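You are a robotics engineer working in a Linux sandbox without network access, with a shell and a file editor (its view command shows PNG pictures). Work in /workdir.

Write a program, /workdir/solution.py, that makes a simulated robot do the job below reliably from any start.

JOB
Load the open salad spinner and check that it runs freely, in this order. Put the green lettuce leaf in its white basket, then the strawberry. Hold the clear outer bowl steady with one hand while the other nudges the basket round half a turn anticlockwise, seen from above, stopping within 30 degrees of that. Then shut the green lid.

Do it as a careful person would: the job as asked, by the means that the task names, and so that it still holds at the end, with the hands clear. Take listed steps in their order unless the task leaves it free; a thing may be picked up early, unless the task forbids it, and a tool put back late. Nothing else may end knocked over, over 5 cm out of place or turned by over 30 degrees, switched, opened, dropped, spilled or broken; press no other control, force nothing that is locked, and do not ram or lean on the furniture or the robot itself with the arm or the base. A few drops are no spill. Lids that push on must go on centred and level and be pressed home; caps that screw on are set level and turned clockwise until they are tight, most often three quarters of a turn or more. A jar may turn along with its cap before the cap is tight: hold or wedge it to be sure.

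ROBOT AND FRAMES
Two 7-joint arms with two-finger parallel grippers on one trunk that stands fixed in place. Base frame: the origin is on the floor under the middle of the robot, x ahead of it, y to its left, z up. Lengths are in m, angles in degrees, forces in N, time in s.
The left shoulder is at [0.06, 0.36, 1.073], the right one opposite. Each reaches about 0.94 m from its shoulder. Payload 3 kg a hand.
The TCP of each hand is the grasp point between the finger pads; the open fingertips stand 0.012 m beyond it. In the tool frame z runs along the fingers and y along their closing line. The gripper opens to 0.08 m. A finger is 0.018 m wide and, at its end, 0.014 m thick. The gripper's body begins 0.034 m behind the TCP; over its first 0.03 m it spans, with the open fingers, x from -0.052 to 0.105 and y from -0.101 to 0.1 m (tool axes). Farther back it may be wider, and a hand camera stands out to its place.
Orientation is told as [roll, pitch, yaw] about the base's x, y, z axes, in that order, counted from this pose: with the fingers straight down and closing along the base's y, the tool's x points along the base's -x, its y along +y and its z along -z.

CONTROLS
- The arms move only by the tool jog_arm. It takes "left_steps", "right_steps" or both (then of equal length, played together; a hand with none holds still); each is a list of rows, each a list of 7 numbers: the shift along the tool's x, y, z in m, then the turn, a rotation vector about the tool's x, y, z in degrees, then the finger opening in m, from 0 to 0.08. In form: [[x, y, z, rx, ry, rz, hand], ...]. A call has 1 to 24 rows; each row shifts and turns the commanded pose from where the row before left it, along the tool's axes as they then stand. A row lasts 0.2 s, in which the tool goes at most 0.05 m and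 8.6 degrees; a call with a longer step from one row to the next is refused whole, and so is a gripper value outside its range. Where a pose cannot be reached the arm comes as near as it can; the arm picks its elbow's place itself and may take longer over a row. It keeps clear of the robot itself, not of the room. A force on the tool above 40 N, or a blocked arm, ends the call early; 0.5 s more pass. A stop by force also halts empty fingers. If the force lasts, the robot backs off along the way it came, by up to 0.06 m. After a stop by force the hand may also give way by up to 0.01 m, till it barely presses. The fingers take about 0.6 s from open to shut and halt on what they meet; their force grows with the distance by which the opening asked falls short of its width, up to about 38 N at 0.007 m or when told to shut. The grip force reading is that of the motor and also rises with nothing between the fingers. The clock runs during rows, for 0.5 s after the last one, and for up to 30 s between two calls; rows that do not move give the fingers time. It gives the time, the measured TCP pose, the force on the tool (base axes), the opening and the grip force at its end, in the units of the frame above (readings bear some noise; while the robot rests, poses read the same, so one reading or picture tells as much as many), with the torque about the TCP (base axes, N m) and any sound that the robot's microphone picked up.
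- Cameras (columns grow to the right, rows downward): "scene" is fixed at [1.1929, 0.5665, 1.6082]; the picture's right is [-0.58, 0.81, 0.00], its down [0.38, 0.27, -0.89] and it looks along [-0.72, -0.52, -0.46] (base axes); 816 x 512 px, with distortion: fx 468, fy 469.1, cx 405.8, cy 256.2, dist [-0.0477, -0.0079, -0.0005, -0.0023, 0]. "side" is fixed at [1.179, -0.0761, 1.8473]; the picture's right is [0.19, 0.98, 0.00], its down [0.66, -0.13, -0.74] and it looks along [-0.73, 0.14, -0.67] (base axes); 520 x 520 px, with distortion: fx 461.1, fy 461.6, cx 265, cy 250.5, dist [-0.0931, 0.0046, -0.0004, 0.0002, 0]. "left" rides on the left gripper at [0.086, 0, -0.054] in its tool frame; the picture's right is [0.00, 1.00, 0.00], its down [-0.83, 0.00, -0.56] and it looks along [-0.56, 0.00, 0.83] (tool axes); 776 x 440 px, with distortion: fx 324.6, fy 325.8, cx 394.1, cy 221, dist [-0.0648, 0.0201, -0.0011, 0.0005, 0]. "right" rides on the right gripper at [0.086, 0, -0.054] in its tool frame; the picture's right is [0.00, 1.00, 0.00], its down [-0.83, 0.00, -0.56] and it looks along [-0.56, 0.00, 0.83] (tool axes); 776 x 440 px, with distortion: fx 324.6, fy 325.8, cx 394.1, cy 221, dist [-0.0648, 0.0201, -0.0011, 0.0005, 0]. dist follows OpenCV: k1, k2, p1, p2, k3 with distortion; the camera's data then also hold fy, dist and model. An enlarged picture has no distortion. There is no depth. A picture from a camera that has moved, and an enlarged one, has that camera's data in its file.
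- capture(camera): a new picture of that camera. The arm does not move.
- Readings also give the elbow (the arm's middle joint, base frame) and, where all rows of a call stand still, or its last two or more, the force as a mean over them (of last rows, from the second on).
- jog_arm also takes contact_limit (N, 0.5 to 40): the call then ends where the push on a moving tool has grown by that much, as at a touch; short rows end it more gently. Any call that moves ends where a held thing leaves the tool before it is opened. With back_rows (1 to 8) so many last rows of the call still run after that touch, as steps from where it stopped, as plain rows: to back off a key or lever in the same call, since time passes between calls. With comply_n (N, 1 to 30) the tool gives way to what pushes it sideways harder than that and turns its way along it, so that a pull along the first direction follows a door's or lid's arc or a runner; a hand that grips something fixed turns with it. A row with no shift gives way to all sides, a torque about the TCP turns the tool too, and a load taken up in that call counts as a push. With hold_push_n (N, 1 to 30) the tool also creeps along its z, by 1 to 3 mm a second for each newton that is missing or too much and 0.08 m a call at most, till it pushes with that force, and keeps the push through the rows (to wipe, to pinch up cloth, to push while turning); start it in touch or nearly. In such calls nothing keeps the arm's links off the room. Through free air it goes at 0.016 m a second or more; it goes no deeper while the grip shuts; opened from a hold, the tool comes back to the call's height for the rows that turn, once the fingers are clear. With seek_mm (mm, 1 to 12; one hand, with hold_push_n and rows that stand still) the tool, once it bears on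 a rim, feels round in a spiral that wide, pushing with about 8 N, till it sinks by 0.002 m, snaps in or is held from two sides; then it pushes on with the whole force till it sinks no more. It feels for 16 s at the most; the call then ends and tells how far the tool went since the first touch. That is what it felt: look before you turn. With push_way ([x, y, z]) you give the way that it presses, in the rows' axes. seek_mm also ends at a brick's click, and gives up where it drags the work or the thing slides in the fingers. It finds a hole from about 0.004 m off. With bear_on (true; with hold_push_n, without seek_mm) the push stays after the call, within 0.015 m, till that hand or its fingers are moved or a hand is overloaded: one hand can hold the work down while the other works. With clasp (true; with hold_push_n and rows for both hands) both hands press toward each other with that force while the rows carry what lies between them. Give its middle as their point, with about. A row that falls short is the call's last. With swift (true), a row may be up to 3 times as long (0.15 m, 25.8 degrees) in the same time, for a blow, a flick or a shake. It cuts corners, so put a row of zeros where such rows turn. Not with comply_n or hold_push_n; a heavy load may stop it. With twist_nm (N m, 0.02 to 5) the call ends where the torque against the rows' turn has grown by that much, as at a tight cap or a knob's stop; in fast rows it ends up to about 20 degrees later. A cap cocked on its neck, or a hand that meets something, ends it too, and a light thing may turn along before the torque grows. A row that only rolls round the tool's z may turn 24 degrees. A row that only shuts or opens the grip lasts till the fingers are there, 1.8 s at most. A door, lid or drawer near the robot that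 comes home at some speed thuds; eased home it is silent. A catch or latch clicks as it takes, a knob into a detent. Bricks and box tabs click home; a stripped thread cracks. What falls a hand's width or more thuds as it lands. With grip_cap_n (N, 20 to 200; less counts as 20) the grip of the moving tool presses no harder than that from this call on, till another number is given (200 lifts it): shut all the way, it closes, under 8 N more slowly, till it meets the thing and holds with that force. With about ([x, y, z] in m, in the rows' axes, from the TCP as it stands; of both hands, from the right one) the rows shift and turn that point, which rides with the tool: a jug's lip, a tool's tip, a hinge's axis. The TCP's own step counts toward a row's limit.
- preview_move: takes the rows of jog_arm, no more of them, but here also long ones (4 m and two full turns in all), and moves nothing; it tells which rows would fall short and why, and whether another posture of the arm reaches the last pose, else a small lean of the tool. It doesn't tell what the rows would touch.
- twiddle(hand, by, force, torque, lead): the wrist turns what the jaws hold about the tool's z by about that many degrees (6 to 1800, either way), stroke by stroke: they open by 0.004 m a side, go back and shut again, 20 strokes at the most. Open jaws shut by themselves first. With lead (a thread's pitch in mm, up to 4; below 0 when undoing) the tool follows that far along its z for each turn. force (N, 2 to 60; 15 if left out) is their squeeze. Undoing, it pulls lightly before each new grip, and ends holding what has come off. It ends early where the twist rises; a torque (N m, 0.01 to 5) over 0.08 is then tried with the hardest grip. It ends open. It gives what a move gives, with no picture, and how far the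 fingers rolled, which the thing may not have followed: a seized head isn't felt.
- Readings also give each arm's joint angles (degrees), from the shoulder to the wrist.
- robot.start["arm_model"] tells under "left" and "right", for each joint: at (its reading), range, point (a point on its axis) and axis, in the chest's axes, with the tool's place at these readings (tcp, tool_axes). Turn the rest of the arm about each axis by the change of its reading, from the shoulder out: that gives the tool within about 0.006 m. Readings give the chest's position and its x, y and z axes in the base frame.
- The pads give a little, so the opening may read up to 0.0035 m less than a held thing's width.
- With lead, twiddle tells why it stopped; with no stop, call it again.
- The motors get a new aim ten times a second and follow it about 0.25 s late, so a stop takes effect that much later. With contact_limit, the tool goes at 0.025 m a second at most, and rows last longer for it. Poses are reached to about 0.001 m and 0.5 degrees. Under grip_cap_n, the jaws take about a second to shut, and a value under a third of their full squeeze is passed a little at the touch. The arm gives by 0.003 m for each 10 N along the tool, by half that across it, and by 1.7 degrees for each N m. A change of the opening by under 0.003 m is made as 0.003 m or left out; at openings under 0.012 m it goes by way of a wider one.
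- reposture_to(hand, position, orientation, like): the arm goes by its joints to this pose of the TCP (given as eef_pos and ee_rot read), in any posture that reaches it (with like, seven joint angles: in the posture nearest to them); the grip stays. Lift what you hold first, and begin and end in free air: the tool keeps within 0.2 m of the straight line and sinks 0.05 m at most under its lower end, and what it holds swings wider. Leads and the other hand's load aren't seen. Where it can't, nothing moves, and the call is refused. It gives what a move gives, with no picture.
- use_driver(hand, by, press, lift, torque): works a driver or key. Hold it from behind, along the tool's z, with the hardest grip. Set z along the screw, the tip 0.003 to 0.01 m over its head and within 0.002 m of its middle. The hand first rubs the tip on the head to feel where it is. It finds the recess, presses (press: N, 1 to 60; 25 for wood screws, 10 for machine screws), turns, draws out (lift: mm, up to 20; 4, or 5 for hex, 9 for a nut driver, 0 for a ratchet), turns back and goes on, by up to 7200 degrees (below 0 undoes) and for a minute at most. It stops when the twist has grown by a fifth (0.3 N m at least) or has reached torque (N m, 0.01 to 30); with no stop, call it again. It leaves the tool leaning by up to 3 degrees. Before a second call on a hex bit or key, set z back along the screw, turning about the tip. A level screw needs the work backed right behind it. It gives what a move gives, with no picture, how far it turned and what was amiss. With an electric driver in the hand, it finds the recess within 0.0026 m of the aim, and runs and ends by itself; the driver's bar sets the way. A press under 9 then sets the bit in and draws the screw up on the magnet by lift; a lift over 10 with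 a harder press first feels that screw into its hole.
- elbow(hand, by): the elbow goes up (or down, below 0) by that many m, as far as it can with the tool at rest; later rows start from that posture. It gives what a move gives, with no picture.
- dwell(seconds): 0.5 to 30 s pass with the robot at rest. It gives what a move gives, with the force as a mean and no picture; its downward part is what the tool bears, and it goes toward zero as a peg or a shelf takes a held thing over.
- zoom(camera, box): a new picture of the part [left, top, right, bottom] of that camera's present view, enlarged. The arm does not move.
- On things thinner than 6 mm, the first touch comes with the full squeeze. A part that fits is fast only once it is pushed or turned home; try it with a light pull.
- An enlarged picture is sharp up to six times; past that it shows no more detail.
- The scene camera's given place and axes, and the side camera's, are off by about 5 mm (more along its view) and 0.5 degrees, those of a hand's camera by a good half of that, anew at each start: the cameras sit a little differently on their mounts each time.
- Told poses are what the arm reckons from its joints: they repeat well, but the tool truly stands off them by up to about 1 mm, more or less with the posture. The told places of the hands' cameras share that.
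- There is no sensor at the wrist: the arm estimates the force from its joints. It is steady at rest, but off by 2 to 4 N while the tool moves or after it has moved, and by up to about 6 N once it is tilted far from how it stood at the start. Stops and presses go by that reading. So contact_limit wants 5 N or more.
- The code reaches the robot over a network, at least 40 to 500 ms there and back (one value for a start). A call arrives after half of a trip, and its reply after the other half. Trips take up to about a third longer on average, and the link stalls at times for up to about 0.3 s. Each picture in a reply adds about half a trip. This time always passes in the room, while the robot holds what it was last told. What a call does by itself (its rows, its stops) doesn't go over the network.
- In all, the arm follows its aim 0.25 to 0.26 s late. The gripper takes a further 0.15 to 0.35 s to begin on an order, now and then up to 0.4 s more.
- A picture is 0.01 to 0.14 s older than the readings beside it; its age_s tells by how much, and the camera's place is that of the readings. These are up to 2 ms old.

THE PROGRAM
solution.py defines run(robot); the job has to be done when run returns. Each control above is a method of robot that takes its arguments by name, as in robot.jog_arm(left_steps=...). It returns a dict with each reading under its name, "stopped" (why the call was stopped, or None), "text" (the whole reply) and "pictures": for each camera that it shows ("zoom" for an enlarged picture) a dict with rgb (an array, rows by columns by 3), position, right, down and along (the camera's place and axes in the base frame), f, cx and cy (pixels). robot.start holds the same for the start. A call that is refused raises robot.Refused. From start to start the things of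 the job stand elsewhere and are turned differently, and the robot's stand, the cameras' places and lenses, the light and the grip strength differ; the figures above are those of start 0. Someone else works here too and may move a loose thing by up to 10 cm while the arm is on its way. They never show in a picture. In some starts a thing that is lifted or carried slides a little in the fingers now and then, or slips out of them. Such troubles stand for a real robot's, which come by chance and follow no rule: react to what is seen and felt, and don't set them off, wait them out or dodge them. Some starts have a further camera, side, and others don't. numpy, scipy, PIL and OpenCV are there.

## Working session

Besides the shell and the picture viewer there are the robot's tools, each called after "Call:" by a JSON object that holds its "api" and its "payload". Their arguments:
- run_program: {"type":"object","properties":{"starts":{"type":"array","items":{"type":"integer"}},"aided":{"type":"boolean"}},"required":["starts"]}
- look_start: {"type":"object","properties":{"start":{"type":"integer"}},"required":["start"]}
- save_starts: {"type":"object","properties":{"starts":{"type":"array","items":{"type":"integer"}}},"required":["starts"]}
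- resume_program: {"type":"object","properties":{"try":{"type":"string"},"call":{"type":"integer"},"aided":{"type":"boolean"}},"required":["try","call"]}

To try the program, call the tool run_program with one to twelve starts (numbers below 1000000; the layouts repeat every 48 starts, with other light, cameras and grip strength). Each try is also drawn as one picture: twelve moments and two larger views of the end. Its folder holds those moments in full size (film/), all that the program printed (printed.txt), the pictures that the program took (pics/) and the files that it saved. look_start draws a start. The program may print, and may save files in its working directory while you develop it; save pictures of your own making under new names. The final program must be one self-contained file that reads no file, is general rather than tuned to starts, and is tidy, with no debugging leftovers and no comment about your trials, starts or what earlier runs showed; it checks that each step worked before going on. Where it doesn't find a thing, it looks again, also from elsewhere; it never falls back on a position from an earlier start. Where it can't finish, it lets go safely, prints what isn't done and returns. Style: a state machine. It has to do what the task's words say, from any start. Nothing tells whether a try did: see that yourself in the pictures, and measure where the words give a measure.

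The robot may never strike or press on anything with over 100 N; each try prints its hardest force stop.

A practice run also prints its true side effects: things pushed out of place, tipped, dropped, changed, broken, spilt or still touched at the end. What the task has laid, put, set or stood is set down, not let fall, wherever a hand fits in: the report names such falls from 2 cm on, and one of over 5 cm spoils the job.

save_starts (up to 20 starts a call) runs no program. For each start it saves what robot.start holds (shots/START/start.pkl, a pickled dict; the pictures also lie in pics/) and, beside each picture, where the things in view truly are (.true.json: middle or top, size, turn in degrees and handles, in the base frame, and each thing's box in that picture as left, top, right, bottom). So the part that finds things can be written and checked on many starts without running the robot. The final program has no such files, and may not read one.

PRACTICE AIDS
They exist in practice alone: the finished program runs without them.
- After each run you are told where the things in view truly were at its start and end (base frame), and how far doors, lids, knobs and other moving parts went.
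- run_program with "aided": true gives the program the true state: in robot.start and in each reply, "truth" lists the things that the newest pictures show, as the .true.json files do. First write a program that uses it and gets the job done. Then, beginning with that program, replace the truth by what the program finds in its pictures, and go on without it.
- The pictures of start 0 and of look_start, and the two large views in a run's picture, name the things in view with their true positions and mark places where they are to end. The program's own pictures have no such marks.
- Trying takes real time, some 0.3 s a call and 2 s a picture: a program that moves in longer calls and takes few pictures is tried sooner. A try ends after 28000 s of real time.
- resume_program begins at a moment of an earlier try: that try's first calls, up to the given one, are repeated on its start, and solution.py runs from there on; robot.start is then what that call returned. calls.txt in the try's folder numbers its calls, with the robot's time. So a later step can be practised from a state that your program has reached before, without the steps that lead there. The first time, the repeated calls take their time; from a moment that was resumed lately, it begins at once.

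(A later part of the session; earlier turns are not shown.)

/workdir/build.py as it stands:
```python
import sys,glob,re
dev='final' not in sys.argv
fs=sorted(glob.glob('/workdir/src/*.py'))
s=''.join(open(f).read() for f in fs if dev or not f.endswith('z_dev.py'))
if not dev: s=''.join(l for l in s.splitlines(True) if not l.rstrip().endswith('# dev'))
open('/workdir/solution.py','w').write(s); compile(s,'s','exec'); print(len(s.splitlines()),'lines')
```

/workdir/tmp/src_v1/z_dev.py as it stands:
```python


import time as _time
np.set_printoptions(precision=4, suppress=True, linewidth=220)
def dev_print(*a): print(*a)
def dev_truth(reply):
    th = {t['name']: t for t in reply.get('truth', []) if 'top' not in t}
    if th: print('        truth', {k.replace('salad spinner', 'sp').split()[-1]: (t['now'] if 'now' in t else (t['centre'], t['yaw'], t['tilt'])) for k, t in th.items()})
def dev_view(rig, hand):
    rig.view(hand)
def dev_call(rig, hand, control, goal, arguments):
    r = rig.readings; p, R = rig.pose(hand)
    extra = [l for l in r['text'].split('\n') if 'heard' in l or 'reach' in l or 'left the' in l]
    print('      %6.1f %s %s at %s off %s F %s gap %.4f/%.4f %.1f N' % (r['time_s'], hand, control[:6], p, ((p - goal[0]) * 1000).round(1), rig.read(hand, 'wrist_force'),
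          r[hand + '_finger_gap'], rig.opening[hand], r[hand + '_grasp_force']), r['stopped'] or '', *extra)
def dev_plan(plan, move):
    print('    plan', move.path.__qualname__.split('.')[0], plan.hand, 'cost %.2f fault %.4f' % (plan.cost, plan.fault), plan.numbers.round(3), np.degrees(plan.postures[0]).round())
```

Call:
{"api": "run_program", "payload": {"starts": [24,25,26,27,28,29,30,31,32,33,34,35], "aided": false}}

```text
start 24: the program ran to its end; ended at 441 s after 259 calls; force stops 0; side effects: none; picture: runs/048_start24/film.png
truly, at the start (base frame, m): lettuce leaf middle [0.826, -0.133, 0.904], turned 168.0 degrees; salad spinner basket top [0.617, 0.048, 0.916], turned -177.0 degrees; strawberry middle [0.536, 0.407, 0.914], turned -174.0 degrees; salad spinner middle [0.617, 0.041, 0.964], turned -177.0 degrees; salad spinner basket middle [0.617, 0.048, 0.947], turned to -0.0 degrees (shut 0.0, open 360.0); salad spinner lid middle [0.627, -0.125, 1.158], turned to 105.0 degrees (shut 0.0, open 105.0); salad spinner crank middle [0.629, -0.16, 1.103], turned to -0.0 degrees (shut 0.0, open 360.0)
truly, at the end (base frame, m): lettuce leaf middle [0.581, 0.05, 0.92], turned -147.0 degrees; salad spinner basket top [0.615, 0.048, 0.916], turned 3.0 degrees; strawberry middle [0.666, 0.072, 0.929], turned 79.0 degrees; salad spinner middle [0.615, 0.04, 0.964], turned -175.0 degrees; salad spinner basket middle [0.615, 0.048, 0.947], turned to 177.7 degrees (shut 0.0, open 360.0); salad spinner lid middle [0.615, 0.05, 1.029], turned to -0.0 degrees (shut 0.0, open 105.0)
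truly, parts that move: salad spinner basket turns from 0 (shut) to 360 (open) degrees: -0 at the start, -0.1 to 177.9 on the way, 177.7 at the end; salad spinner lid turns from 0 (shut) to 105 (open) degrees: 105 at the start, -0 to 105 on the way, -0 at the end; salad spinner crank turns from 0 (shut) to 360 (open) degrees: -0 at the start, -0.1 to -0 on the way, -0.1 at the end; bottle capper ram slides from -2 (shut) to 54 (open) mm: -0 at the start, -0 to -0 on the way, -0 at the end; bottle capper lever turns from 0 (shut) to 100 (open) degrees: -0 at the start, -0 to -0 on the way, -0 at the end; cutlery top drawer slides from 0 (shut) to 380 (open) mm: 0 at the start, 0 to 0 on the way, 0 at the end; cutlery second drawer slides from 0 (shut) to 380 (open) mm: 0 at the start, 0 to 0 on the way, 0 at the end; salad spinner basket turns from 0 (shut) to 360 (open) degrees: 177.5 at the start, 177.5 to 177.5 on the way, 177.5 at the end
pick: the strawberry has been moved
shut: the spinner is not where it was
The job is done.

start 25: the program ran to its end; ended at 286 s after 157 calls; force stops 0; side effects: none; picture: runs/048_start25/film.png
truly, at the start (base frame, m): lettuce leaf middle [0.697, -0.259, 0.904], turned -95.0 degrees; salad spinner basket top [0.658, -0.014, 0.916], turned 76.0 degrees; strawberry middle [0.874, 0.104, 0.914], turned 28.0 degrees; salad spinner middle [0.651, -0.012, 0.964], turned 76.0 degrees; salad spinner basket middle [0.658, -0.014, 0.947], turned to -0.0 degrees (shut 0.0, open 360.0); salad spinner lid middle [0.49, 0.028, 1.158], turned to 105.0 degrees (shut 0.0, open 105.0); salad spinner crank middle [0.455, 0.036, 1.103], turned to -0.0 degrees (shut 0.0, open 360.0)
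truly, at the end (base frame, m): lettuce leaf middle [0.696, -0.036, 0.92], turned 121.0 degrees; salad spinner basket top [0.661, -0.013, 0.916], turned -107.0 degrees; strawberry middle [0.707, 0.009, 0.931], turned -149.0 degrees; salad spinner middle [0.654, -0.011, 0.964], turned 76.0 degrees; salad spinner basket middle [0.661, -0.013, 0.947], turned to 176.9 degrees (shut 0.0, open 360.0); salad spinner lid middle [0.663, -0.013, 1.029], turned to -0.0 degrees (shut 0.0, open 105.0); food dehydrator heat dial middle [0.16, 0.866, 1.137], turned to 0.0 degrees (shut 0.0, open 180.0)
truly, parts that move: salad spinner basket turns from 0 (shut) to 360 (open) degrees: -0 at the start, -0 to 0.3 on the way, 0.3 at the end; salad spinner lid turns from 0 (shut) to 105 (open) degrees: 105 at the start, -0 to 105 on the way, -0 at the end; salad spinner crank turns from 0 (shut) to 360 (open) degrees: -0 at the start, -0.1 to 0.1 on the way, 0.1 at the end; food dehydrator heat dial turns from 0 (shut) to 180 (open) degrees: 0 at the start, 0 to 0 on the way, 0 at the end; cutlery top drawer slides from 0 (shut) to 380 (open) mm: 0 at the start, 0 to 0 on the way, 0 at the end; butter churn crank turns from 0 (shut) to 360 (open) degrees: 0 at the start, 0 to 0 on the way, 0 at the end; salad spinner basket turns from 0 (shut) to 360 (open) degrees: 0.4 at the start, 0.4 to 0.4 on the way, 0.4 at the end; salad spinner basket turns from 0 (shut) to 360 (open) degrees: 0.4 at the start, -0.5 to 177.6 on the way, 177.2 at the end
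The job is done.

start 26: the program ran to its end; ended at 314 s after 152 calls; force stops 0; side effects: none; picture: runs/048_start26/film.png
truly, at the start (base frame, m): lettuce leaf middle [0.6, -0.117, 0.904], turned 135.0 degrees; salad spinner basket top [0.613, 0.085, 0.916], turned 8.0 degrees; strawberry middle [0.71, 0.579, 0.914], turned -105.0 degrees; salad spinner middle [0.612, 0.092, 0.964], turned 8.0 degrees; salad spinner basket middle [0.613, 0.085, 0.947], turned to 0.0 degrees (shut 0.0, open 360.0); salad spinner lid middle [0.589, 0.256, 1.158], turned to 105.0 degrees (shut 0.0, open 105.0); salad spinner crank middle [0.584, 0.292, 1.103], turned to 0.0 degrees (shut 0.0, open 360.0)
truly, at the end (base frame, m): salad spinner middle [0.613, 0.091, 0.964], turned 8.0 degrees; salad spinner basket middle [0.614, 0.083, 0.947], turned to 178.2 degrees (shut 0.0, open 360.0); salad spinner lid middle [0.614, 0.081, 1.029], turned to -0.0 degrees (shut 0.0, open 105.0)
truly, parts that move: salad spinner basket turns from 0 (shut) to 360 (open) degrees: 0 at the start, 0 to 178.4 on the way, 178.4 at the end; salad spinner lid turns from 0 (shut) to 105 (open) degrees: 105 at the start, 0 to 105 on the way, -0 at the end; salad spinner crank turns from 0 (shut) to 360 (open) degrees: 0 at the start, 0 to 0 on the way, 0 at the end; cutlery top drawer slides from 0 (shut) to 380 (open) mm: 0 at the start, 0 to 0 on the way, 0 at the end; salad spinner basket turns from 0 (shut) to 360 (open) degrees: 178.3 at the start, 178.3 to 178.3 on the way, 178.3 at the end; salad spinner basket turns from 0 (shut) to 360 (open) degrees: 178.2 at the start, 178.2 to 178.2 on the way, 178.2 at the end; salad spinner basket turns from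 0 (shut) to 360 (open) degrees: 178.3 at the start, 178.2 to 178.3 on the way, 178.2 at the end; salad spinner basket turns from 0 (shut) to 360 (open) degrees: 178.2 at the start, 178.2 to 178.2 on the way, 178.2 at the end
The job is done.

start 27: the program ran to its end; ended at 300 s after 169 calls; force stops 0; side effects: none; picture: runs/048_start27/film.png
truly, at the start (base frame, m): lettuce leaf middle [0.679, -0.363, 0.904], turned 71.0 degrees; salad spinner basket top [0.624, 0.117, 0.916], turned -130.0 degrees; strawberry middle [0.525, 0.399, 0.914], turned -95.0 degrees; salad spinner middle [0.63, 0.112, 0.964], turned -130.0 degrees; salad spinner basket middle [0.624, 0.117, 0.947], turned to -0.0 degrees (shut 0.0, open 360.0); salad spinner lid middle [0.755, 0.005, 1.158], turned to 105.0 degrees (shut 0.0, open 105.0)
truly, at the end (base frame, m): lettuce leaf middle [0.642, 0.087, 0.92], turned 113.0 degrees; strawberry middle [0.646, 0.171, 0.929], turned 113.0 degrees; salad spinner middle [0.626, 0.115, 0.964], turned -129.0 degrees; salad spinner basket middle [0.62, 0.12, 0.947], turned to 178.9 degrees (shut 0.0, open 360.0); salad spinner lid middle [0.619, 0.121, 1.029], turned to -0.0 degrees (shut 0.0, open 105.0)
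truly, parts that move: salad spinner basket turns from 0 (shut) to 360 (open) degrees: -0 at the start, -0 to 178.7 on the way, 178.7 at the end; salad spinner lid turns from 0 (shut) to 105 (open) degrees: 105 at the start, -0 to 105 on the way, -0 at the end; salad spinner crank turns from 0 (shut) to 360 (open) degrees: -0 at the start, -0.2 to -0 on the way, -0.2 at the end; salad spinner basket turns from 0 (shut) to 360 (open) degrees: -0 at the start, -0 to 178.9 on the way, 178.9 at the end; cutlery top drawer slides from 0 (shut) to 380 (open) mm: 0 at the start, 0 to 0 on the way, 0 at the end; cutlery second drawer slides from 0 (shut) to 380 (open) mm: 0 at the start, 0 to 0 on the way, 0 at the end; bottle capper ram slides from -2 (shut) to 54 (open) mm: -0 at the start, -0 to -0 on the way, -0 at the end; salad spinner basket turns from 0 (shut) to 360 (open) degrees: 178.7 at the start, 178.7 to 178.7 on the way, 178.7 at the end
pick: the lettuce leaf has been moved
The job is done.

start 28: the program ran to its end; ended at 434 s after 170 calls; force stops 0; side effects: none; picture: runs/048_start28/film.png
truly, at the start (base frame, m): lettuce leaf middle [0.609, -0.447, 0.904], turned -99.0 degrees; salad spinner basket top [0.646, 0.03, 0.916], turned 134.0 degrees; strawberry middle [0.835, 0.472, 0.914], turned 165.0 degrees; salad spinner middle [0.641, 0.025, 0.964], turned 134.0 degrees; salad spinner basket middle [0.646, 0.03, 0.947], turned to -0.0 degrees (shut 0.0, open 360.0); salad spinner lid middle [0.521, -0.09, 1.158], turned to 105.0 degrees (shut 0.0, open 105.0); salad spinner crank middle [0.496, -0.115, 1.103], turned to -0.0 degrees (shut 0.0, open 360.0)
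truly, at the end (base frame, m): lettuce leaf middle [0.657, -0.007, 0.92], turned 86.0 degrees; salad spinner basket top [0.646, 0.03, 0.916], turned 134.0 degrees; strawberry middle [0.625, 0.041, 0.93], turned -169.0 degrees; salad spinner middle [0.641, 0.025, 0.964], turned 134.0 degrees; salad spinner basket middle [0.646, 0.03, 0.947], turned to -0.0 degrees (shut 0.0, open 360.0); salad spinner lid middle [0.521, -0.09, 1.158], turned to 105.0 degrees (shut 0.0, open 105.0)
truly, parts that move: salad spinner basket turns from 0 (shut) to 360 (open) degrees: -0 at the start, -0 to -0 on the way, -0 at the end; salad spinner lid turns from 0 (shut) to 105 (open) degrees: 105 at the start, 105 to 105 on the way, 105 at the end; salad spinner crank turns from 0 (shut) to 360 (open) degrees: -0 at the start, -0 to -0 on the way, -0 at the end; cutlery top drawer slides from 0 (shut) to 380 (open) mm: 0 at the start, 0 to 0 on the way, 0 at the end; butter churn paddle turns from 0 (shut) to 360 (open) degrees: 0 at the start, 0 to 0 on the way, 0 at the end; butter churn crank turns from 0 (shut) to 360 (open) degrees: 0 at the start, 0 to 0 on the way, 0 at the end
hold: the right hand has no room for it
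hold: the right hand has no room for it
hold: the right hand has no room for it
hold: the right hand has no room for it
hold: the right hand has no room for it
hold: the right hand has no room for it
hold: the right hand has no room for it
hold: the right hand has no room for it
hold: the right hand has no room for it
hold: the right hand has no room for it
hold: the right hand has no room for it
hold: the right hand has no room for it
Not done: turning the basket, shutting the lid.

start 29: the program ran to its end; ended at 382 s after 198 calls; force stops 0; side effects: none; picture: runs/048_start29/film.png
truly, at the start (base frame, m): lettuce leaf middle [0.699, -0.224, 0.904], turned -137.0 degrees; salad spinner basket top [0.615, 0.159, 0.916], turned 8.0 degrees; strawberry middle [0.773, 0.357, 0.914], turned -93.0 degrees; salad spinner middle [0.614, 0.167, 0.964], turned 8.0 degrees; salad spinner basket middle [0.615, 0.159, 0.947], turned to -0.0 degrees (shut 0.0, open 360.0); salad spinner lid middle [0.592, 0.331, 1.158], turned to 105.0 degrees (shut 0.0, open 105.0)
truly, at the end (base frame, m): lettuce leaf middle [0.614, 0.121, 0.92], turned 68.0 degrees; strawberry middle [0.64, 0.15, 0.928], turned -49.0 degrees; salad spinner middle [0.612, 0.166, 0.964], turned 6.0 degrees; salad spinner basket middle [0.613, 0.158, 0.947], turned to 177.9 degrees (shut 0.0, open 360.0); salad spinner lid middle [0.613, 0.156, 1.029], turned to -0.0 degrees (shut 0.0, open 105.0)
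truly, parts that move: salad spinner basket turns from 0 (shut) to 360 (open) degrees: -0 at the start, -0 to 0.2 on the way, 0.2 at the end; salad spinner lid turns from 0 (shut) to 105 (open) degrees: 105 at the start, -0 to 105 on the way, -0 at the end; salad spinner crank turns from 0 (shut) to 360 (open) degrees: -0 at the start, -0.2 to -0 on the way, -0.2 at the end; salad spinner basket turns from 0 (shut) to 360 (open) degrees: -0 at the start, -0 to 177.9 on the way, 177.9 at the end; cutlery top drawer slides from 0 (shut) to 380 (open) mm: 0 at the start, 0 to 0 on the way, 0 at the end; food dehydrator heat dial turns from 0 (shut) to 180 (open) degrees: 0 at the start, 0 to 0 on the way, 0 at the end; soda maker ram slides from -2 (shut) to 51 (open) mm: 0 at the start, 0 to 0 on the way, 0 at the end; soda maker locking bolt slides from 0 (shut) to 22 (open) mm: 0 at the start, 0 to 0 on the way, 0 at the end
pick: the lettuce leaf has been moved
pick: things keep moving
The job is done.

start 30: the program ran to its end; ended at 404 s after 229 calls; force stops 0; side effects: brew bottle was pushed out of place; picture: runs/048_start30/film.png
truly, at the start (base frame, m): lettuce leaf middle [0.79, -0.352, 0.904], turned -174.0 degrees; salad spinner basket top [0.626, -0.126, 0.916], turned -177.0 degrees; strawberry middle [0.661, 0.288, 0.914], turned 158.0 degrees; salad spinner middle [0.626, -0.133, 0.964], turned -177.0 degrees; salad spinner basket middle [0.626, -0.126, 0.947], turned to 0.0 degrees (shut 0.0, open 360.0); salad spinner lid middle [0.634, -0.298, 1.158], turned to 105.0 degrees (shut 0.0, open 105.0); salad spinner crank middle [0.636, -0.334, 1.103], turned to 0.0 degrees (shut 0.0, open 360.0)
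truly, at the end (base frame, m): lettuce leaf middle [0.651, -0.143, 0.92], turned 118.0 degrees; salad spinner basket top [0.626, -0.126, 0.916], turned -177.0 degrees; strawberry middle [0.683, 0.147, 0.914], turned 71.0 degrees; salad spinner middle [0.626, -0.133, 0.964], turned -177.0 degrees; salad spinner basket middle [0.626, -0.126, 0.947], turned to 0.0 degrees (shut 0.0, open 360.0); salad spinner lid middle [0.634, -0.298, 1.158], turned to 105.0 degrees (shut 0.0, open 105.0)
truly, parts that move: salad spinner basket turns from 0 (shut) to 360 (open) degrees: 0 at the start, 0 to 0 on the way, 0 at the end; salad spinner lid turns from 0 (shut) to 105 (open) degrees: 105 at the start, 105 to 105 on the way, 105 at the end; salad spinner crank turns from 0 (shut) to 360 (open) degrees: 0 at the start, 0 to 0 on the way, 0 at the end; food dehydrator heat dial turns from 0 (shut) to 180 (open) degrees: 0 at the start, 0 to 0 on the way, 0 at the end; citrus press ram slides from -2 (shut) to 64 (open) mm: -0 at the start, -0 to -0 on the way, -0 at the end; bottle capper ram slides from -2 (shut) to 54 (open) mm: -0 at the start, -0 to -0 on the way, -0 at the end; cutlery top drawer slides from 0 (shut) to 380 (open) mm: 0 at the start, 0 to 0 on the way, 0 at the end; cutlery second drawer slides from 0 (shut) to 380 (open) mm: 0 at the start, 0 to 0 on the way, 0 at the end
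pick: the lettuce leaf has slipped out
pick: the lettuce leaf is out of reach
pick: stopped in row 2 (right hand): the force on the tool changed by as much as was asked; the commanded pose now lies on the row's line, as far along as the tool got
pick: the lettuce leaf is out of reach
pick: stopped in row 2 (right hand): the force on the tool changed by as much as was asked; the commanded pose now lies on the row's line, as far along as the tool got
pick: the lettuce leaf has slipped out
pick: the lettuce leaf has slipped out
pick: the lettuce leaf has slipped out
pick: the lettuce leaf is out of reach
pick: the right arm took another posture
place: the strawberry has slipped out
Not done: putting the strawberry in the basket, turning the basket, shutting the lid.

start 31: the program ran to its end; ended at 312 s after 170 calls; force stops 0; side effects: none; picture: runs/048_start31/film.png
truly, at the start (base frame, m): lettuce leaf middle [0.648, -0.277, 0.904], turned 55.0 degrees; salad spinner basket top [0.702, -0.068, 0.916], turned 81.0 degrees; strawberry middle [0.855, 0.195, 0.914], turned -159.0 degrees; salad spinner middle [0.695, -0.067, 0.964], turned 81.0 degrees; salad spinner basket middle [0.702, -0.068, 0.947], turned to 0.0 degrees (shut 0.0, open 360.0); salad spinner lid middle [0.531, -0.041, 1.158], turned to 105.0 degrees (shut 0.0, open 105.0); salad spinner crank middle [0.496, -0.035, 1.103], turned to -0.0 degrees (shut 0.0, open 360.0)
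truly, at the end (base frame, m): lettuce leaf middle [0.742, -0.038, 0.92], turned -155.0 degrees; salad spinner middle [0.698, -0.065, 0.964], turned 82.0 degrees; salad spinner basket middle [0.705, -0.066, 0.947], turned to 181.4 degrees (shut 0.0, open 360.0); salad spinner lid middle [0.707, -0.066, 1.029], turned to -0.0 degrees (shut 0.0, open 105.0)
truly, parts that move: salad spinner basket turns from 0 (shut) to 360 (open) degrees: 0 at the start, 0 to 0.4 on the way, 0.4 at the end; salad spinner lid turns from 0 (shut) to 105 (open) degrees: 105 at the start, -0 to 105 on the way, -0 at the end; salad spinner crank turns from 0 (shut) to 360 (open) degrees: -0 at the start, -0 to -0 on the way, -0 at the end; cutlery top drawer slides from 0 (shut) to 380 (open) mm: 0 at the start, 0 to 0 on the way, 0 at the end; salad spinner basket turns from 0 (shut) to 360 (open) degrees: 0.4 at the start, 0.4 to 181.3 on the way, 181.3 at the end; salad spinner basket turns from 0 (shut) to 360 (open) degrees: 0.4 at the start, 0.4 to 181.5 on the way, 181.3 at the end; salad spinner basket turns from 0 (shut) to 360 (open) degrees: 181.2 at the start, 181.2 to 181.2 on the way, 181.2 at the end; salad spinner basket turns from 0 (shut) to 360 (open) degrees: 181.2 at the start, 181.2 to 181.4 on the way, 181.4 at the end
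shut: the right arm took another posture
The job is done.

start 32: the program ran to its end; ended at 352 s after 183 calls; force stops 0; side effects: none; picture: runs/048_start32/film.png
truly, at the start (base frame, m): lettuce leaf middle [0.581, -0.339, 0.904], turned -121.0 degrees; salad spinner basket top [0.675, -0.052, 0.916], turned -75.0 degrees; strawberry middle [0.748, 0.249, 0.914], turned -82.0 degrees; salad spinner middle [0.682, -0.05, 0.964], turned -75.0 degrees; salad spinner basket middle [0.675, -0.052, 0.947], turned to -0.0 degrees (shut 0.0, open 360.0); salad spinner lid middle [0.842, -0.007, 1.158], turned to 105.0 degrees (shut 0.0, open 105.0)
truly, at the end (base frame, m): lettuce leaf middle [0.655, -0.015, 0.92], turned 129.0 degrees; strawberry middle [0.643, -0.085, 0.93], turned -112.0 degrees; salad spinner middle [0.674, -0.053, 0.964], turned -75.0 degrees; salad spinner basket middle [0.667, -0.055, 0.947], turned to 180.7 degrees (shut 0.0, open 360.0); salad spinner lid middle [0.665, -0.055, 1.029], turned to -0.0 degrees (shut 0.0, open 105.0)
truly, parts that move: salad spinner basket turns from 0 (shut) to 360 (open) degrees: -0 at the start, -0.1 to -0 on the way, 0 at the end; salad spinner lid turns from 0 (shut) to 105 (open) degrees: 105 at the start, -0 to 105 on the way, -0 at the end; salad spinner crank turns from 0 (shut) to 360 (open) degrees: -0 at the start, -0 to 0.6 on the way, 0.6 at the end; cutlery top drawer slides from 0 (shut) to 380 (open) mm: 0 at the start, 0 to 0 on the way, 0 at the end; salad spinner basket turns from 0 (shut) to 360 (open) degrees: -0.1 at the start, -0.1 to 180.7 on the way, 180.7 at the end; salad spinner basket turns from 0 (shut) to 360 (open) degrees: -0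 at the start, -0 to -0 on the way, -0 at the end; salad spinner basket turns from 0 (shut) to 360 (open) degrees: -0 at the start, -0 to 179.7 on the way, 179.7 at the end; salad spinner basket turns from 0 (shut) to 360 (open) degrees: -0 at the start, -0.3 to 179.2 on the way, 179.2 at the end
pick: the strawberry has been moved
The job is done.

start 33: the program ran to its end; ended at 309 s after 160 calls; force stops 0; side effects: none; picture: runs/048_start33/film.png
truly, at the start (base frame, m): lettuce leaf middle [0.74, -0.449, 0.904], turned -157.0 degrees; salad spinner basket top [0.598, -0.002, 0.916], turned -95.0 degrees; strawberry middle [0.692, 0.329, 0.914], turned 30.0 degrees; salad spinner middle [0.605, -0.003, 0.964], turned -95.0 degrees; salad spinner basket middle [0.598, -0.002, 0.947], turned to 0.0 degrees (shut 0.0, open 360.0); salad spinner lid middle [0.77, -0.016, 1.158], turned to 105.0 degrees (shut 0.0, open 105.0)
truly, at the end (base frame, m): lettuce leaf middle [0.602, 0.025, 0.92], turned 80.0 degrees; strawberry middle [0.622, -0.021, 0.93], turned -39.0 degrees; salad spinner middle [0.602, -0.005, 0.964], turned -94.0 degrees; salad spinner basket middle [0.595, -0.004, 0.947], turned to 177.9 degrees (shut 0.0, open 360.0); salad spinner lid middle [0.593, -0.004, 1.029], turned to -0.0 degrees (shut 0.0, open 105.0); food dehydrator heat dial middle [0.16, 0.866, 1.137], turned to 0.0 degrees (shut 0.0, open 180.0)
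truly, parts that move: salad spinner basket turns from 0 (shut) to 360 (open) degrees: 0 at the start, -0.2 to 0 on the way, -0.2 at the end; salad spinner lid turns from 0 (shut) to 105 (open) degrees: 105 at the start, -0 to 105 on the way, -0 at the end; salad spinner crank turns from 0 (shut) to 360 (open) degrees: 0 at the start, 0 to 0.2 on the way, 0.2 at the end; cutlery top drawer slides from 0 (shut) to 380 (open) mm: 0 at the start, 0 to 0 on the way, 0 at the end; cutlery second drawer slides from 0 (shut) to 380 (open) mm: 0 at the start, 0 to 0 on the way, 0 at the end; salad spinner basket turns from 0 (shut) to 360 (open) degrees: -0.1 at the start, -0.2 to 178.1 on the way, 177.9 at the end; soda maker locking bolt slides from 0 (shut) to 22 (open) mm: 0 at the start, 0 to 0 on the way, 0 at the end; bottle capper ram slides from -2 (shut) to 54 (open) mm: -0 at the start, -0 to -0 on the way, -0 at the end
The job is done.

start 34: the program ran to its end; ended at 295 s after 154 calls; force stops 0; side effects: none; picture: runs/048_start34/film.png
truly, at the start (base frame, m): lettuce leaf middle [0.562, -0.228, 0.904], turned 118.0 degrees; salad spinner basket top [0.629, -0.013, 0.916], turned 97.0 degrees; strawberry middle [0.836, 0.24, 0.914], turned 38.0 degrees; salad spinner middle [0.622, -0.014, 0.964], turned 97.0 degrees; salad spinner basket middle [0.629, -0.013, 0.947], turned to -0.0 degrees (shut 0.0, open 360.0); salad spinner lid middle [0.458, -0.036, 1.158], turned to 105.0 degrees (shut 0.0, open 105.0); salad spinner crank middle [0.422, -0.04, 1.103], turned to -0.0 degrees (shut 0.0, open 360.0)
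truly, at the end (base frame, m): lettuce leaf middle [0.673, -0.007, 0.92], turned 33.0 degrees; strawberry middle [0.619, 0.004, 0.93], turned -82.0 degrees; salad spinner middle [0.621, -0.018, 0.964], turned 98.0 degrees; salad spinner basket middle [0.629, -0.017, 0.947], turned to 175.1 degrees (shut 0.0, open 360.0); salad spinner lid middle [0.631, -0.017, 1.029], turned to -0.0 degrees (shut 0.0, open 105.0); food dehydrator heat dial middle [0.16, 0.866, 1.137], turned to 0.0 degrees (shut 0.0, open 180.0)
truly, parts that move: salad spinner basket turns from 0 (shut) to 360 (open) degrees: -0 at the start, -0 to 0.1 on the way, -0 at the end; salad spinner lid turns from 0 (shut) to 105 (open) degrees: 105 at the start, -0 to 105 on the way, -0 at the end; salad spinner crank turns from 0 (shut) to 360 (open) degrees: -0 at the start, -0 to 0.2 on the way, 0.2 at the end; food dehydrator heat dial turns from 0 (shut) to 180 (open) degrees: 0 at the start, 0 to 0 on the way, 0 at the end; basin cupboard left door turns from 0 (shut) to 102 (open) degrees: 0 at the start, 0 to 0 on the way, 0 at the end; cutlery top drawer slides from 0 (shut) to 380 (open) mm: 0 at the start, 0 to 0 on the way, 0 at the end; salad spinner basket turns from 0 (shut) to 360 (open) degrees: 0.2 at the start, 0.2 to 175.2 on the way, 175.2 at the end; salad spinner basket turns from 0 (shut) to 360 (open) degrees: 0.1 at the start, -0.1 to 175 on the way, 175 at the end
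The job is done.

start 35: the program ran to its end; ended at 322 s after 170 calls; force stops 0; side effects: none; picture: runs/048_start35/film.png
truly, at the start (base frame, m): lettuce leaf middle [0.61, -0.346, 0.904], turned 20.0 degrees; salad spinner basket top [0.62, -0.088, 0.916], turned -2.0 degrees; strawberry middle [0.753, 0.385, 0.914], turned -41.0 degrees; salad spinner middle [0.62, -0.08, 0.964], turned -2.0 degrees; salad spinner basket middle [0.62, -0.088, 0.947], turned to 0.0 degrees (shut 0.0, open 360.0); salad spinner lid middle [0.626, 0.085, 1.158], turned to 105.0 degrees (shut 0.0, open 105.0); salad spinner crank middle [0.627, 0.121, 1.103], turned to 0.0 degrees (shut 0.0, open 360.0)
truly, at the end (base frame, m): lettuce leaf middle [0.595, -0.115, 0.92], turned -128.0 degrees; strawberry middle [0.654, -0.066, 0.93], turned 68.0 degrees; salad spinner middle [0.62, -0.078, 0.964], turned -3.0 degrees; salad spinner basket middle [0.619, -0.086, 0.947], turned to 184.0 degrees (shut 0.0, open 360.0); salad spinner lid middle [0.619, -0.088, 1.029], turned to -0.0 degrees (shut 0.0, open 105.0); food dehydrator heat dial middle [0.16, 0.866, 1.137], turned to 0.0 degrees (shut 0.0, open 180.0)
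truly, parts that move: salad spinner basket turns from 0 (shut) to 360 (open) degrees: 0 at the start, -0.1 to 0 on the way, -0.1 at the end; salad spinner lid turns from 0 (shut) to 105 (open) degrees: 105 at the start, -0 to 105 on the way, -0 at the end; salad spinner crank turns from 0 (shut) to 360 (open) degrees: 0 at the start, 0 to 0.1 on the way, 0.1 at the end; food dehydrator heat dial turns from 0 (shut) to 180 (open) degrees: 0 at the start, 0 to 0 on the way, 0 at the end; cutlery top drawer slides from 0 (shut) to 380 (open) mm: 0 at the start, 0 to 0 on the way, 0 at the end; cutlery second drawer slides from 0 (shut) to 380 (open) mm: 0 at the start, 0 to 0 on the way, 0 at the end; salad spinner basket turns from 0 (shut) to 360 (open) degrees: -0.1 at the start, -0.1 to -0.1 on the way, -0.1 at the end; salad spinner basket turns from 0 (shut) to 360 (open) degrees: -0.1 at the start, -0.1 to 183.9 on the way, 183.9 at the end
The job is done.
```

View /workdir/runs/048_start28/film.png

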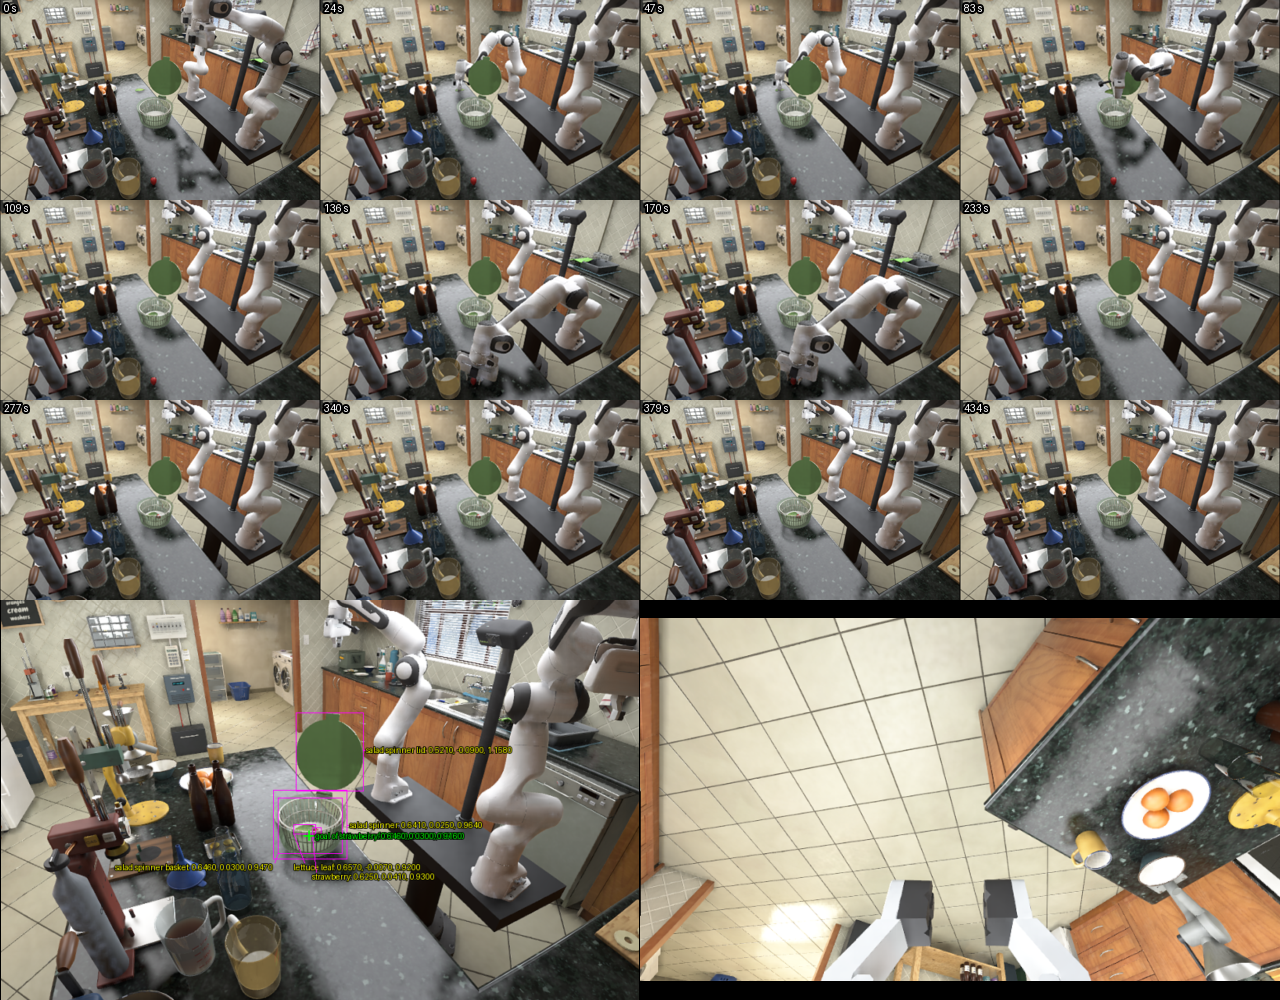

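View /workdir/runs/048_start30/film.png

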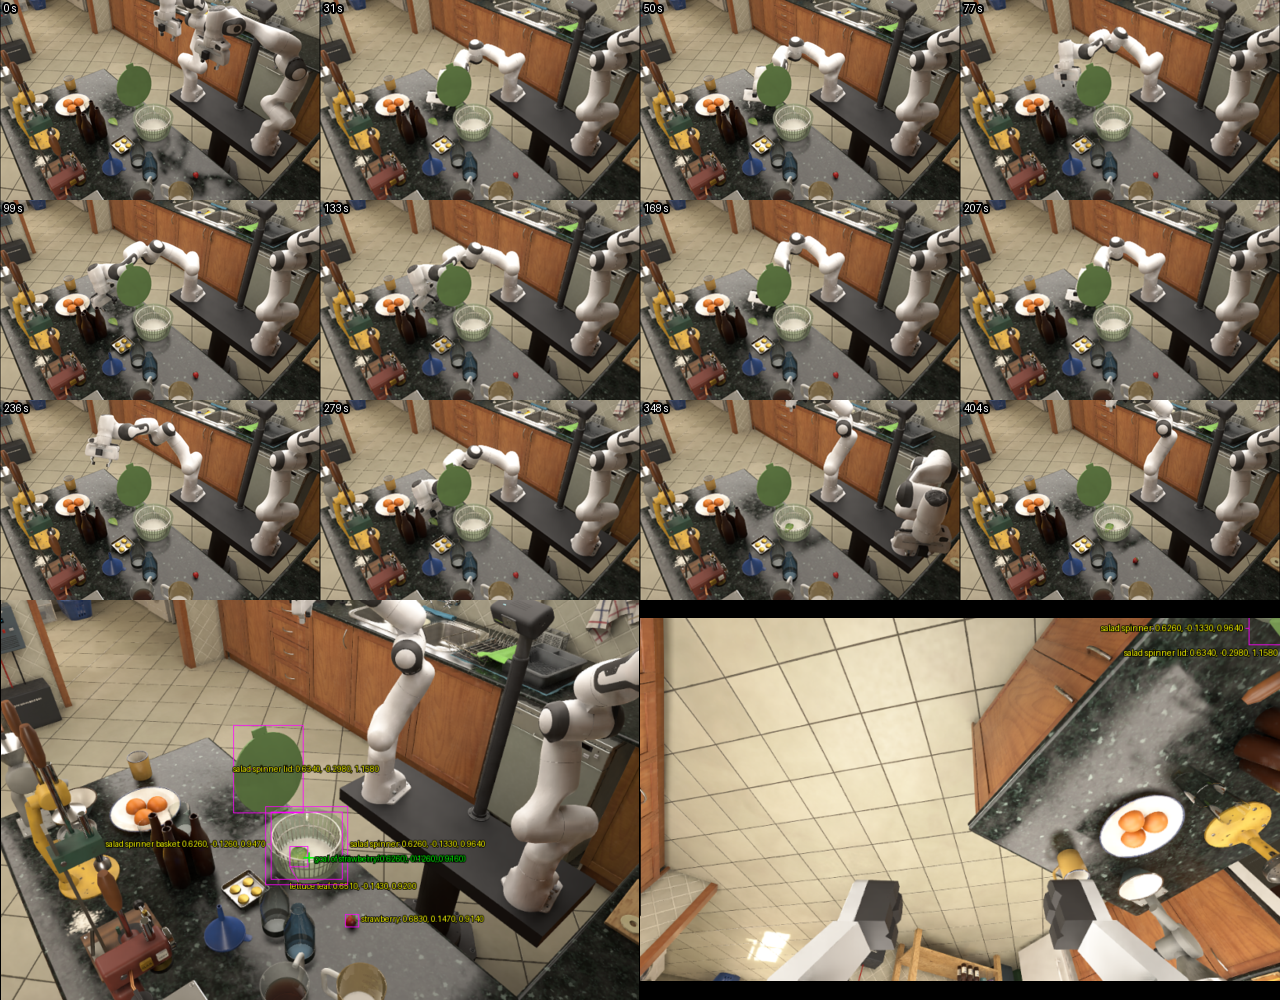

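Call:
{"api": "save_starts", "payload": {"starts": [24,25,26,27,28,29,30,31,32,33,34,35]}}

```text
shots/24: start.pkl, pics/000_scene.true.json, pics/000_right.true.json, pics/000_left.true.json, pics/000_side.true.json
shots/25: start.pkl, pics/000_scene.true.json, pics/000_right.true.json, pics/000_left.true.json, pics/000_side.true.json
shots/26: start.pkl, pics/000_scene.true.json, pics/000_right.true.json, pics/000_left.true.json, pics/000_side.true.json
shots/27: start.pkl, pics/000_scene.true.json, pics/000_right.true.json, pics/000_left.true.json, pics/000_side.true.json
shots/28: start.pkl, pics/000_scene.true.json, pics/000_right.true.json, pics/000_left.true.json, pics/000_side.true.json
shots/29: start.pkl, pics/000_scene.true.json, pics/000_right.true.json, pics/000_left.true.json, pics/000_side.true.json
shots/30: start.pkl, pics/000_scene.true.json, pics/000_right.true.json, pics/000_left.true.json, pics/000_side.true.json
shots/31: start.pkl, pics/000_scene.true.json, pics/000_right.true.json, pics/000_left.true.json, pics/000_side.true.json
shots/32: start.pkl, pics/000_scene.true.json, pics/000_right.true.json, pics/000_left.true.json, pics/000_side.true.json
shots/33: start.pkl, pics/000_scene.true.json, pics/000_right.true.json, pics/000_left.true.json, pics/000_side.true.json
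shots/34: start.pkl, pics/000_scene.true.json, pics/000_right.true.json, pics/000_left.true.json, pics/000_side.true.json
shots/35: start.pkl, pics/000_scene.true.json, pics/000_right.true.json, pics/000_left.true.json, pics/000_side.true.json
```

```bash
cd /workdir; cat data.py; cat t33.py; ls t3*.py; grep -l plan_both t*.py
```

```text
import pickle,json,glob,numpy as np
def load(s):
    d=pickle.load(open(f'/workdir/shots/{s}/start.pkl','rb')); th={}
    for f in glob.glob(f'/workdir/shots/{s}/pics/*.true.json'):
        for t in json.load(open(f))['things']:
            th[t['name']+('T' if 'top' in t else '')]=t
    pv=np.array(th['salad spinner lid']['pivot']); c=np.array(th['salad spinner basket']['pivot'])
    T=dict(c=c[:2],hinge=np.arctan2(*(pv-c)[1::-1]),leaf=np.array(th['lettuce leaf']['centre']),leaf_yaw=th['lettuce leaf']['yaw'],
           berry=np.array(th['strawberry']['centre']),berry_yaw=th['strawberry']['yaw'])
    return d,T
import sys,time
exec(''.join(open('src/'+f).read() for f in('a_base.py','b_vision.py','c_arm.py','d_moves.py')))
from data import load
np.set_printoptions(precision=3,suppress=True,linewidth=200)
for s in map(int,sys.argv[1:]):
    d,T=load(s); rng=np.random.default_rng(s); arms={h:Arm(h,d) for h in HANDS}; sp=Spinner(np.r_[T['c'],0],T['hinge'])
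    other=dict(left='right',right='left'); rest={h:resting(arms[h]) for h in HANDS}
    for f,k in((BERRY,'berry'),):
        out=[]
        for i in range(2):
            while 1:
                p=T[k]+(i>0)*rng.uniform(0.05,0.1)*heading(rng.uniform(0,6.3))
                if norm(p[:2]-sp.centre[:2])>0.125+f.length/2: break
            seen=Sighting(p,rad(T[k+'_yaw']+90),1); best=None
            for h in sorted(HANDS,key=lambda h:norm(arms[h].shoulder-p)):
                w=World(arms[h],arms[other[h]].outline(rest[other[h]]),sp,[],[T['leaf'],T['berry'],p])
                g=search(w,grasping(f,seen,0.05),rest[h],rng)
                if best is None or g.rank<best[0].rank: best=g,w
                if g.sound: break
            g,w=best
            b=f.balls(seen); ld=np.c_[(b[:,:3]-g.positions[-1])@g.rots[-1],b[:,3]]
            pl=search(w,placing(f,ld,sp),g.postures[0],rng) if g.usable else None
            out.append('%s d%.2f s%2.0f a%3.0f p%3.0f%s%s'%(g.hand[0],norm(p[:2]-sp.centre[:2]),1000*w.stray(*w.arm.spheres(g.postures,HULL)).max(),np.degrees(wrap(2*g.numbers[0])/2),np.degrees(g.numbers[1]),'' if g.sound else ' GRASP%.3f'%g.fault,'' if pl is None or pl.sound else ' PLACE%.3f'%pl.fault))
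        print(s,k[0],' | '.join(out),flush=True)
t3.py
t30.py
t31.py
t32.py
t33.py
t34.py
t35.py
t36.py
t37.py
t38.py
t39.py
```

```bash
cd /workdir; cut -c1-200 runs/048_start30/calls.txt | head -120
```

```text
1 12.9 s reposture_to
2 14.9 s reposture_to
3 16.1 s jog_arm
4 20.3 s reposture_to
5 22.0 s reposture_to
6 23.8 s reposture_to
7 25.4 s reposture_to
8 26.9 s reposture_to
9 28.4 s reposture_to
10 29.8 s reposture_to
11 31.2 s reposture_to
12 31.3 s capture
13 39.1 s reposture_to
14 39.2 s capture
15 42.7 s jog_arm
16 42.8 s capture
17 44.9 s jog_arm
18 46.1 s jog_arm
19 47.3 s jog_arm
20 50.0 s jog_arm
21 50.0 s capture
22 50.2 s capture
23 50.4 s capture
24 50.6 s capture
25 50.8 s capture
26 59.8 s capture
27 60.0 s capture
28 60.2 s capture
29 60.4 s capture
30 69.3 s jog_arm
31 71.0 s reposture_to
32 73.8 s reposture_to
33 76.8 s reposture_to
34 80.0 s reposture_to
35 80.1 s capture
36 83.7 s jog_arm
37 83.8 s capture
38 85.8 s jog_arm
39 87.0 s jog_arm
40 89.2 s jog_arm
41 89.3 s capture
42 89.5 s capture
43 89.7 s capture
44 89.9 s capture
45 98.8 s capture
46 99.0 s capture
47 99.2 s capture
48 99.4 s capture
49 108.5 s jog_arm
50 109.7 s reposture_to
51 109.8 s capture
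52 114.0 s jog_arm
53 114.1 s capture
54 116.0 s jog_arm
55 117.2 s jog_arm
56 119.4 s jog_arm
57 119.5 s capture
58 119.7 s capture
59 119.9 s capture
60 120.1 s capture
61 132.6 s jog_arm
62 135.8 s reposture_to
63 138.4 s reposture_to
64 140.4 s reposture_to
65 143.5 s reposture_to
66 144.6 s reposture_to
67 144.7 s capture
68 148.6 s jog_arm
69 148.7 s capture
70 150.8 s jog_arm
71 152.0 s jog_arm
72 153.2 s jog_arm
73 155.9 s jog_arm
74 156.0 s capture
75 156.2 s capture
76 156.3 s capture
77 156.5 s capture
78 156.7 s capture
79 169.1 s jog_arm
80 170.3 s reposture_to
81 170.4 s capture
82 174.3 s jog_arm
83 174.4 s capture
84 176.6 s jog_arm
85 177.8 s jog_arm
86 179.0 s jog_arm
87 181.6 s jog_arm
88 181.7 s capture
89 181.9 s capture
90 182.1 s capture
91 182.3 s capture
92 182.4 s capture
93 194.3 s jog_arm
94 195.8 s reposture_to
95 195.9 s capture
96 199.9 s jog_arm
97 200.0 s capture
98 202.1 s jog_arm
99 203.3 s jog_arm
100 204.5 s jog_arm
101 207.1 s jog_arm
102 207.2 s capture
103 207.4 s capture
104 207.6 s capture
105 207.8 s capture
106 208.0 s capture
107 216.7 s capture
108 216.9 s capture
109 217.1 s capture
110 217.3 s capture
111 229.1 s jog_arm
112 231.4 s reposture_to
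113 233.2 s reposture_to
114 235.9 s reposture_to
115 236.0 s capture
116 236.2 s capture
117 236.4 s capture
118 236.6 s capture
119 245.8 s jog_arm
120 247.7 s reposture_to
```

```bash
cd /workdir; cp solution.py tmp/final_048.py; python build.py
```

```text
1559 lines
```

Call:
{"api": "run_program", "payload": {"starts": [30], "aided": true}}

```text
start 30: the program ran to its end; ended at 329 s after 178 calls; force stops 0; side effects: none; picture: runs/050_start30/film.png
truly, at the start (base frame, m): lettuce leaf middle [0.79, -0.352, 0.904], turned -174.0 degrees; salad spinner basket top [0.626, -0.126, 0.916], turned -177.0 degrees; strawberry middle [0.661, 0.288, 0.914], turned 158.0 degrees; salad spinner middle [0.626, -0.133, 0.964], turned -177.0 degrees; salad spinner basket middle [0.626, -0.126, 0.947], turned to 0.0 degrees (shut 0.0, open 360.0); salad spinner lid middle [0.634, -0.298, 1.158], turned to 105.0 degrees (shut 0.0, open 105.0); salad spinner crank middle [0.636, -0.334, 1.103], turned to 0.0 degrees (shut 0.0, open 360.0)
truly, at the end (base frame, m): lettuce leaf middle [0.79, -0.352, 0.904], turned -174.0 degrees; salad spinner basket top [0.626, -0.126, 0.916], turned -177.0 degrees; strawberry middle [0.661, 0.288, 0.914], turned 158.0 degrees; salad spinner middle [0.626, -0.133, 0.964], turned -177.0 degrees; salad spinner basket middle [0.626, -0.126, 0.947], turned to 0.0 degrees (shut 0.0, open 360.0); salad spinner lid middle [0.634, -0.298, 1.158], turned to 105.0 degrees (shut 0.0, open 105.0); food dehydrator heat dial middle [0.16, 0.816, 1.137], turned to 0.0 degrees (shut 0.0, open 180.0)
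truly, parts that move: salad spinner basket turns from 0 (shut) to 360 (open) degrees: 0 at the start, 0 to 0 on the way, 0 at the end; salad spinner lid turns from 0 (shut) to 105 (open) degrees: 105 at the start, 105 to 105 on the way, 105 at the end; salad spinner crank turns from 0 (shut) to 360 (open) degrees: 0 at the start, 0 to 0 on the way, 0 at the end; food dehydrator heat dial turns from 0 (shut) to 180 (open) degrees: 0 at the start, 0 to 0 on the way, 0 at the end
ost at [ 0.4422 -0.6832  1.3054] off [-0.2 -0.1  0.8] F [-0.8  0.   0.3] gap 0.0801/0.0775 0.1 N 
       329.4 right repost at [ 0.2375 -0.6138  1.4675] off [-0.3 -0.2  0.3] F [ 0.5  0.  -0.4] gap 0.0801/0.0775 0.0 N 
Not done: putting the lettuce leaf in the basket, putting the strawberry in the basket, turning the basket, shutting the lid.
                                                                                                                                                                                                                                                                                                                                                                                                                                                                                                                                                                                                                                                                                                                                                                                                                                                                                                                                                                                                                                                                                                                                                                                                                                                                                                                                                                                                                                                                                                                                                                                                                                    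                                                                                                                                                                                                                                                                                                                                        
STATES survey pick recover survey pick recover survey pick recover survey pick recover survey pick recover survey pick recover survey pick recover survey pick recover survey pick recover survey pick recover survey pick recover survey pick recover give_up
```

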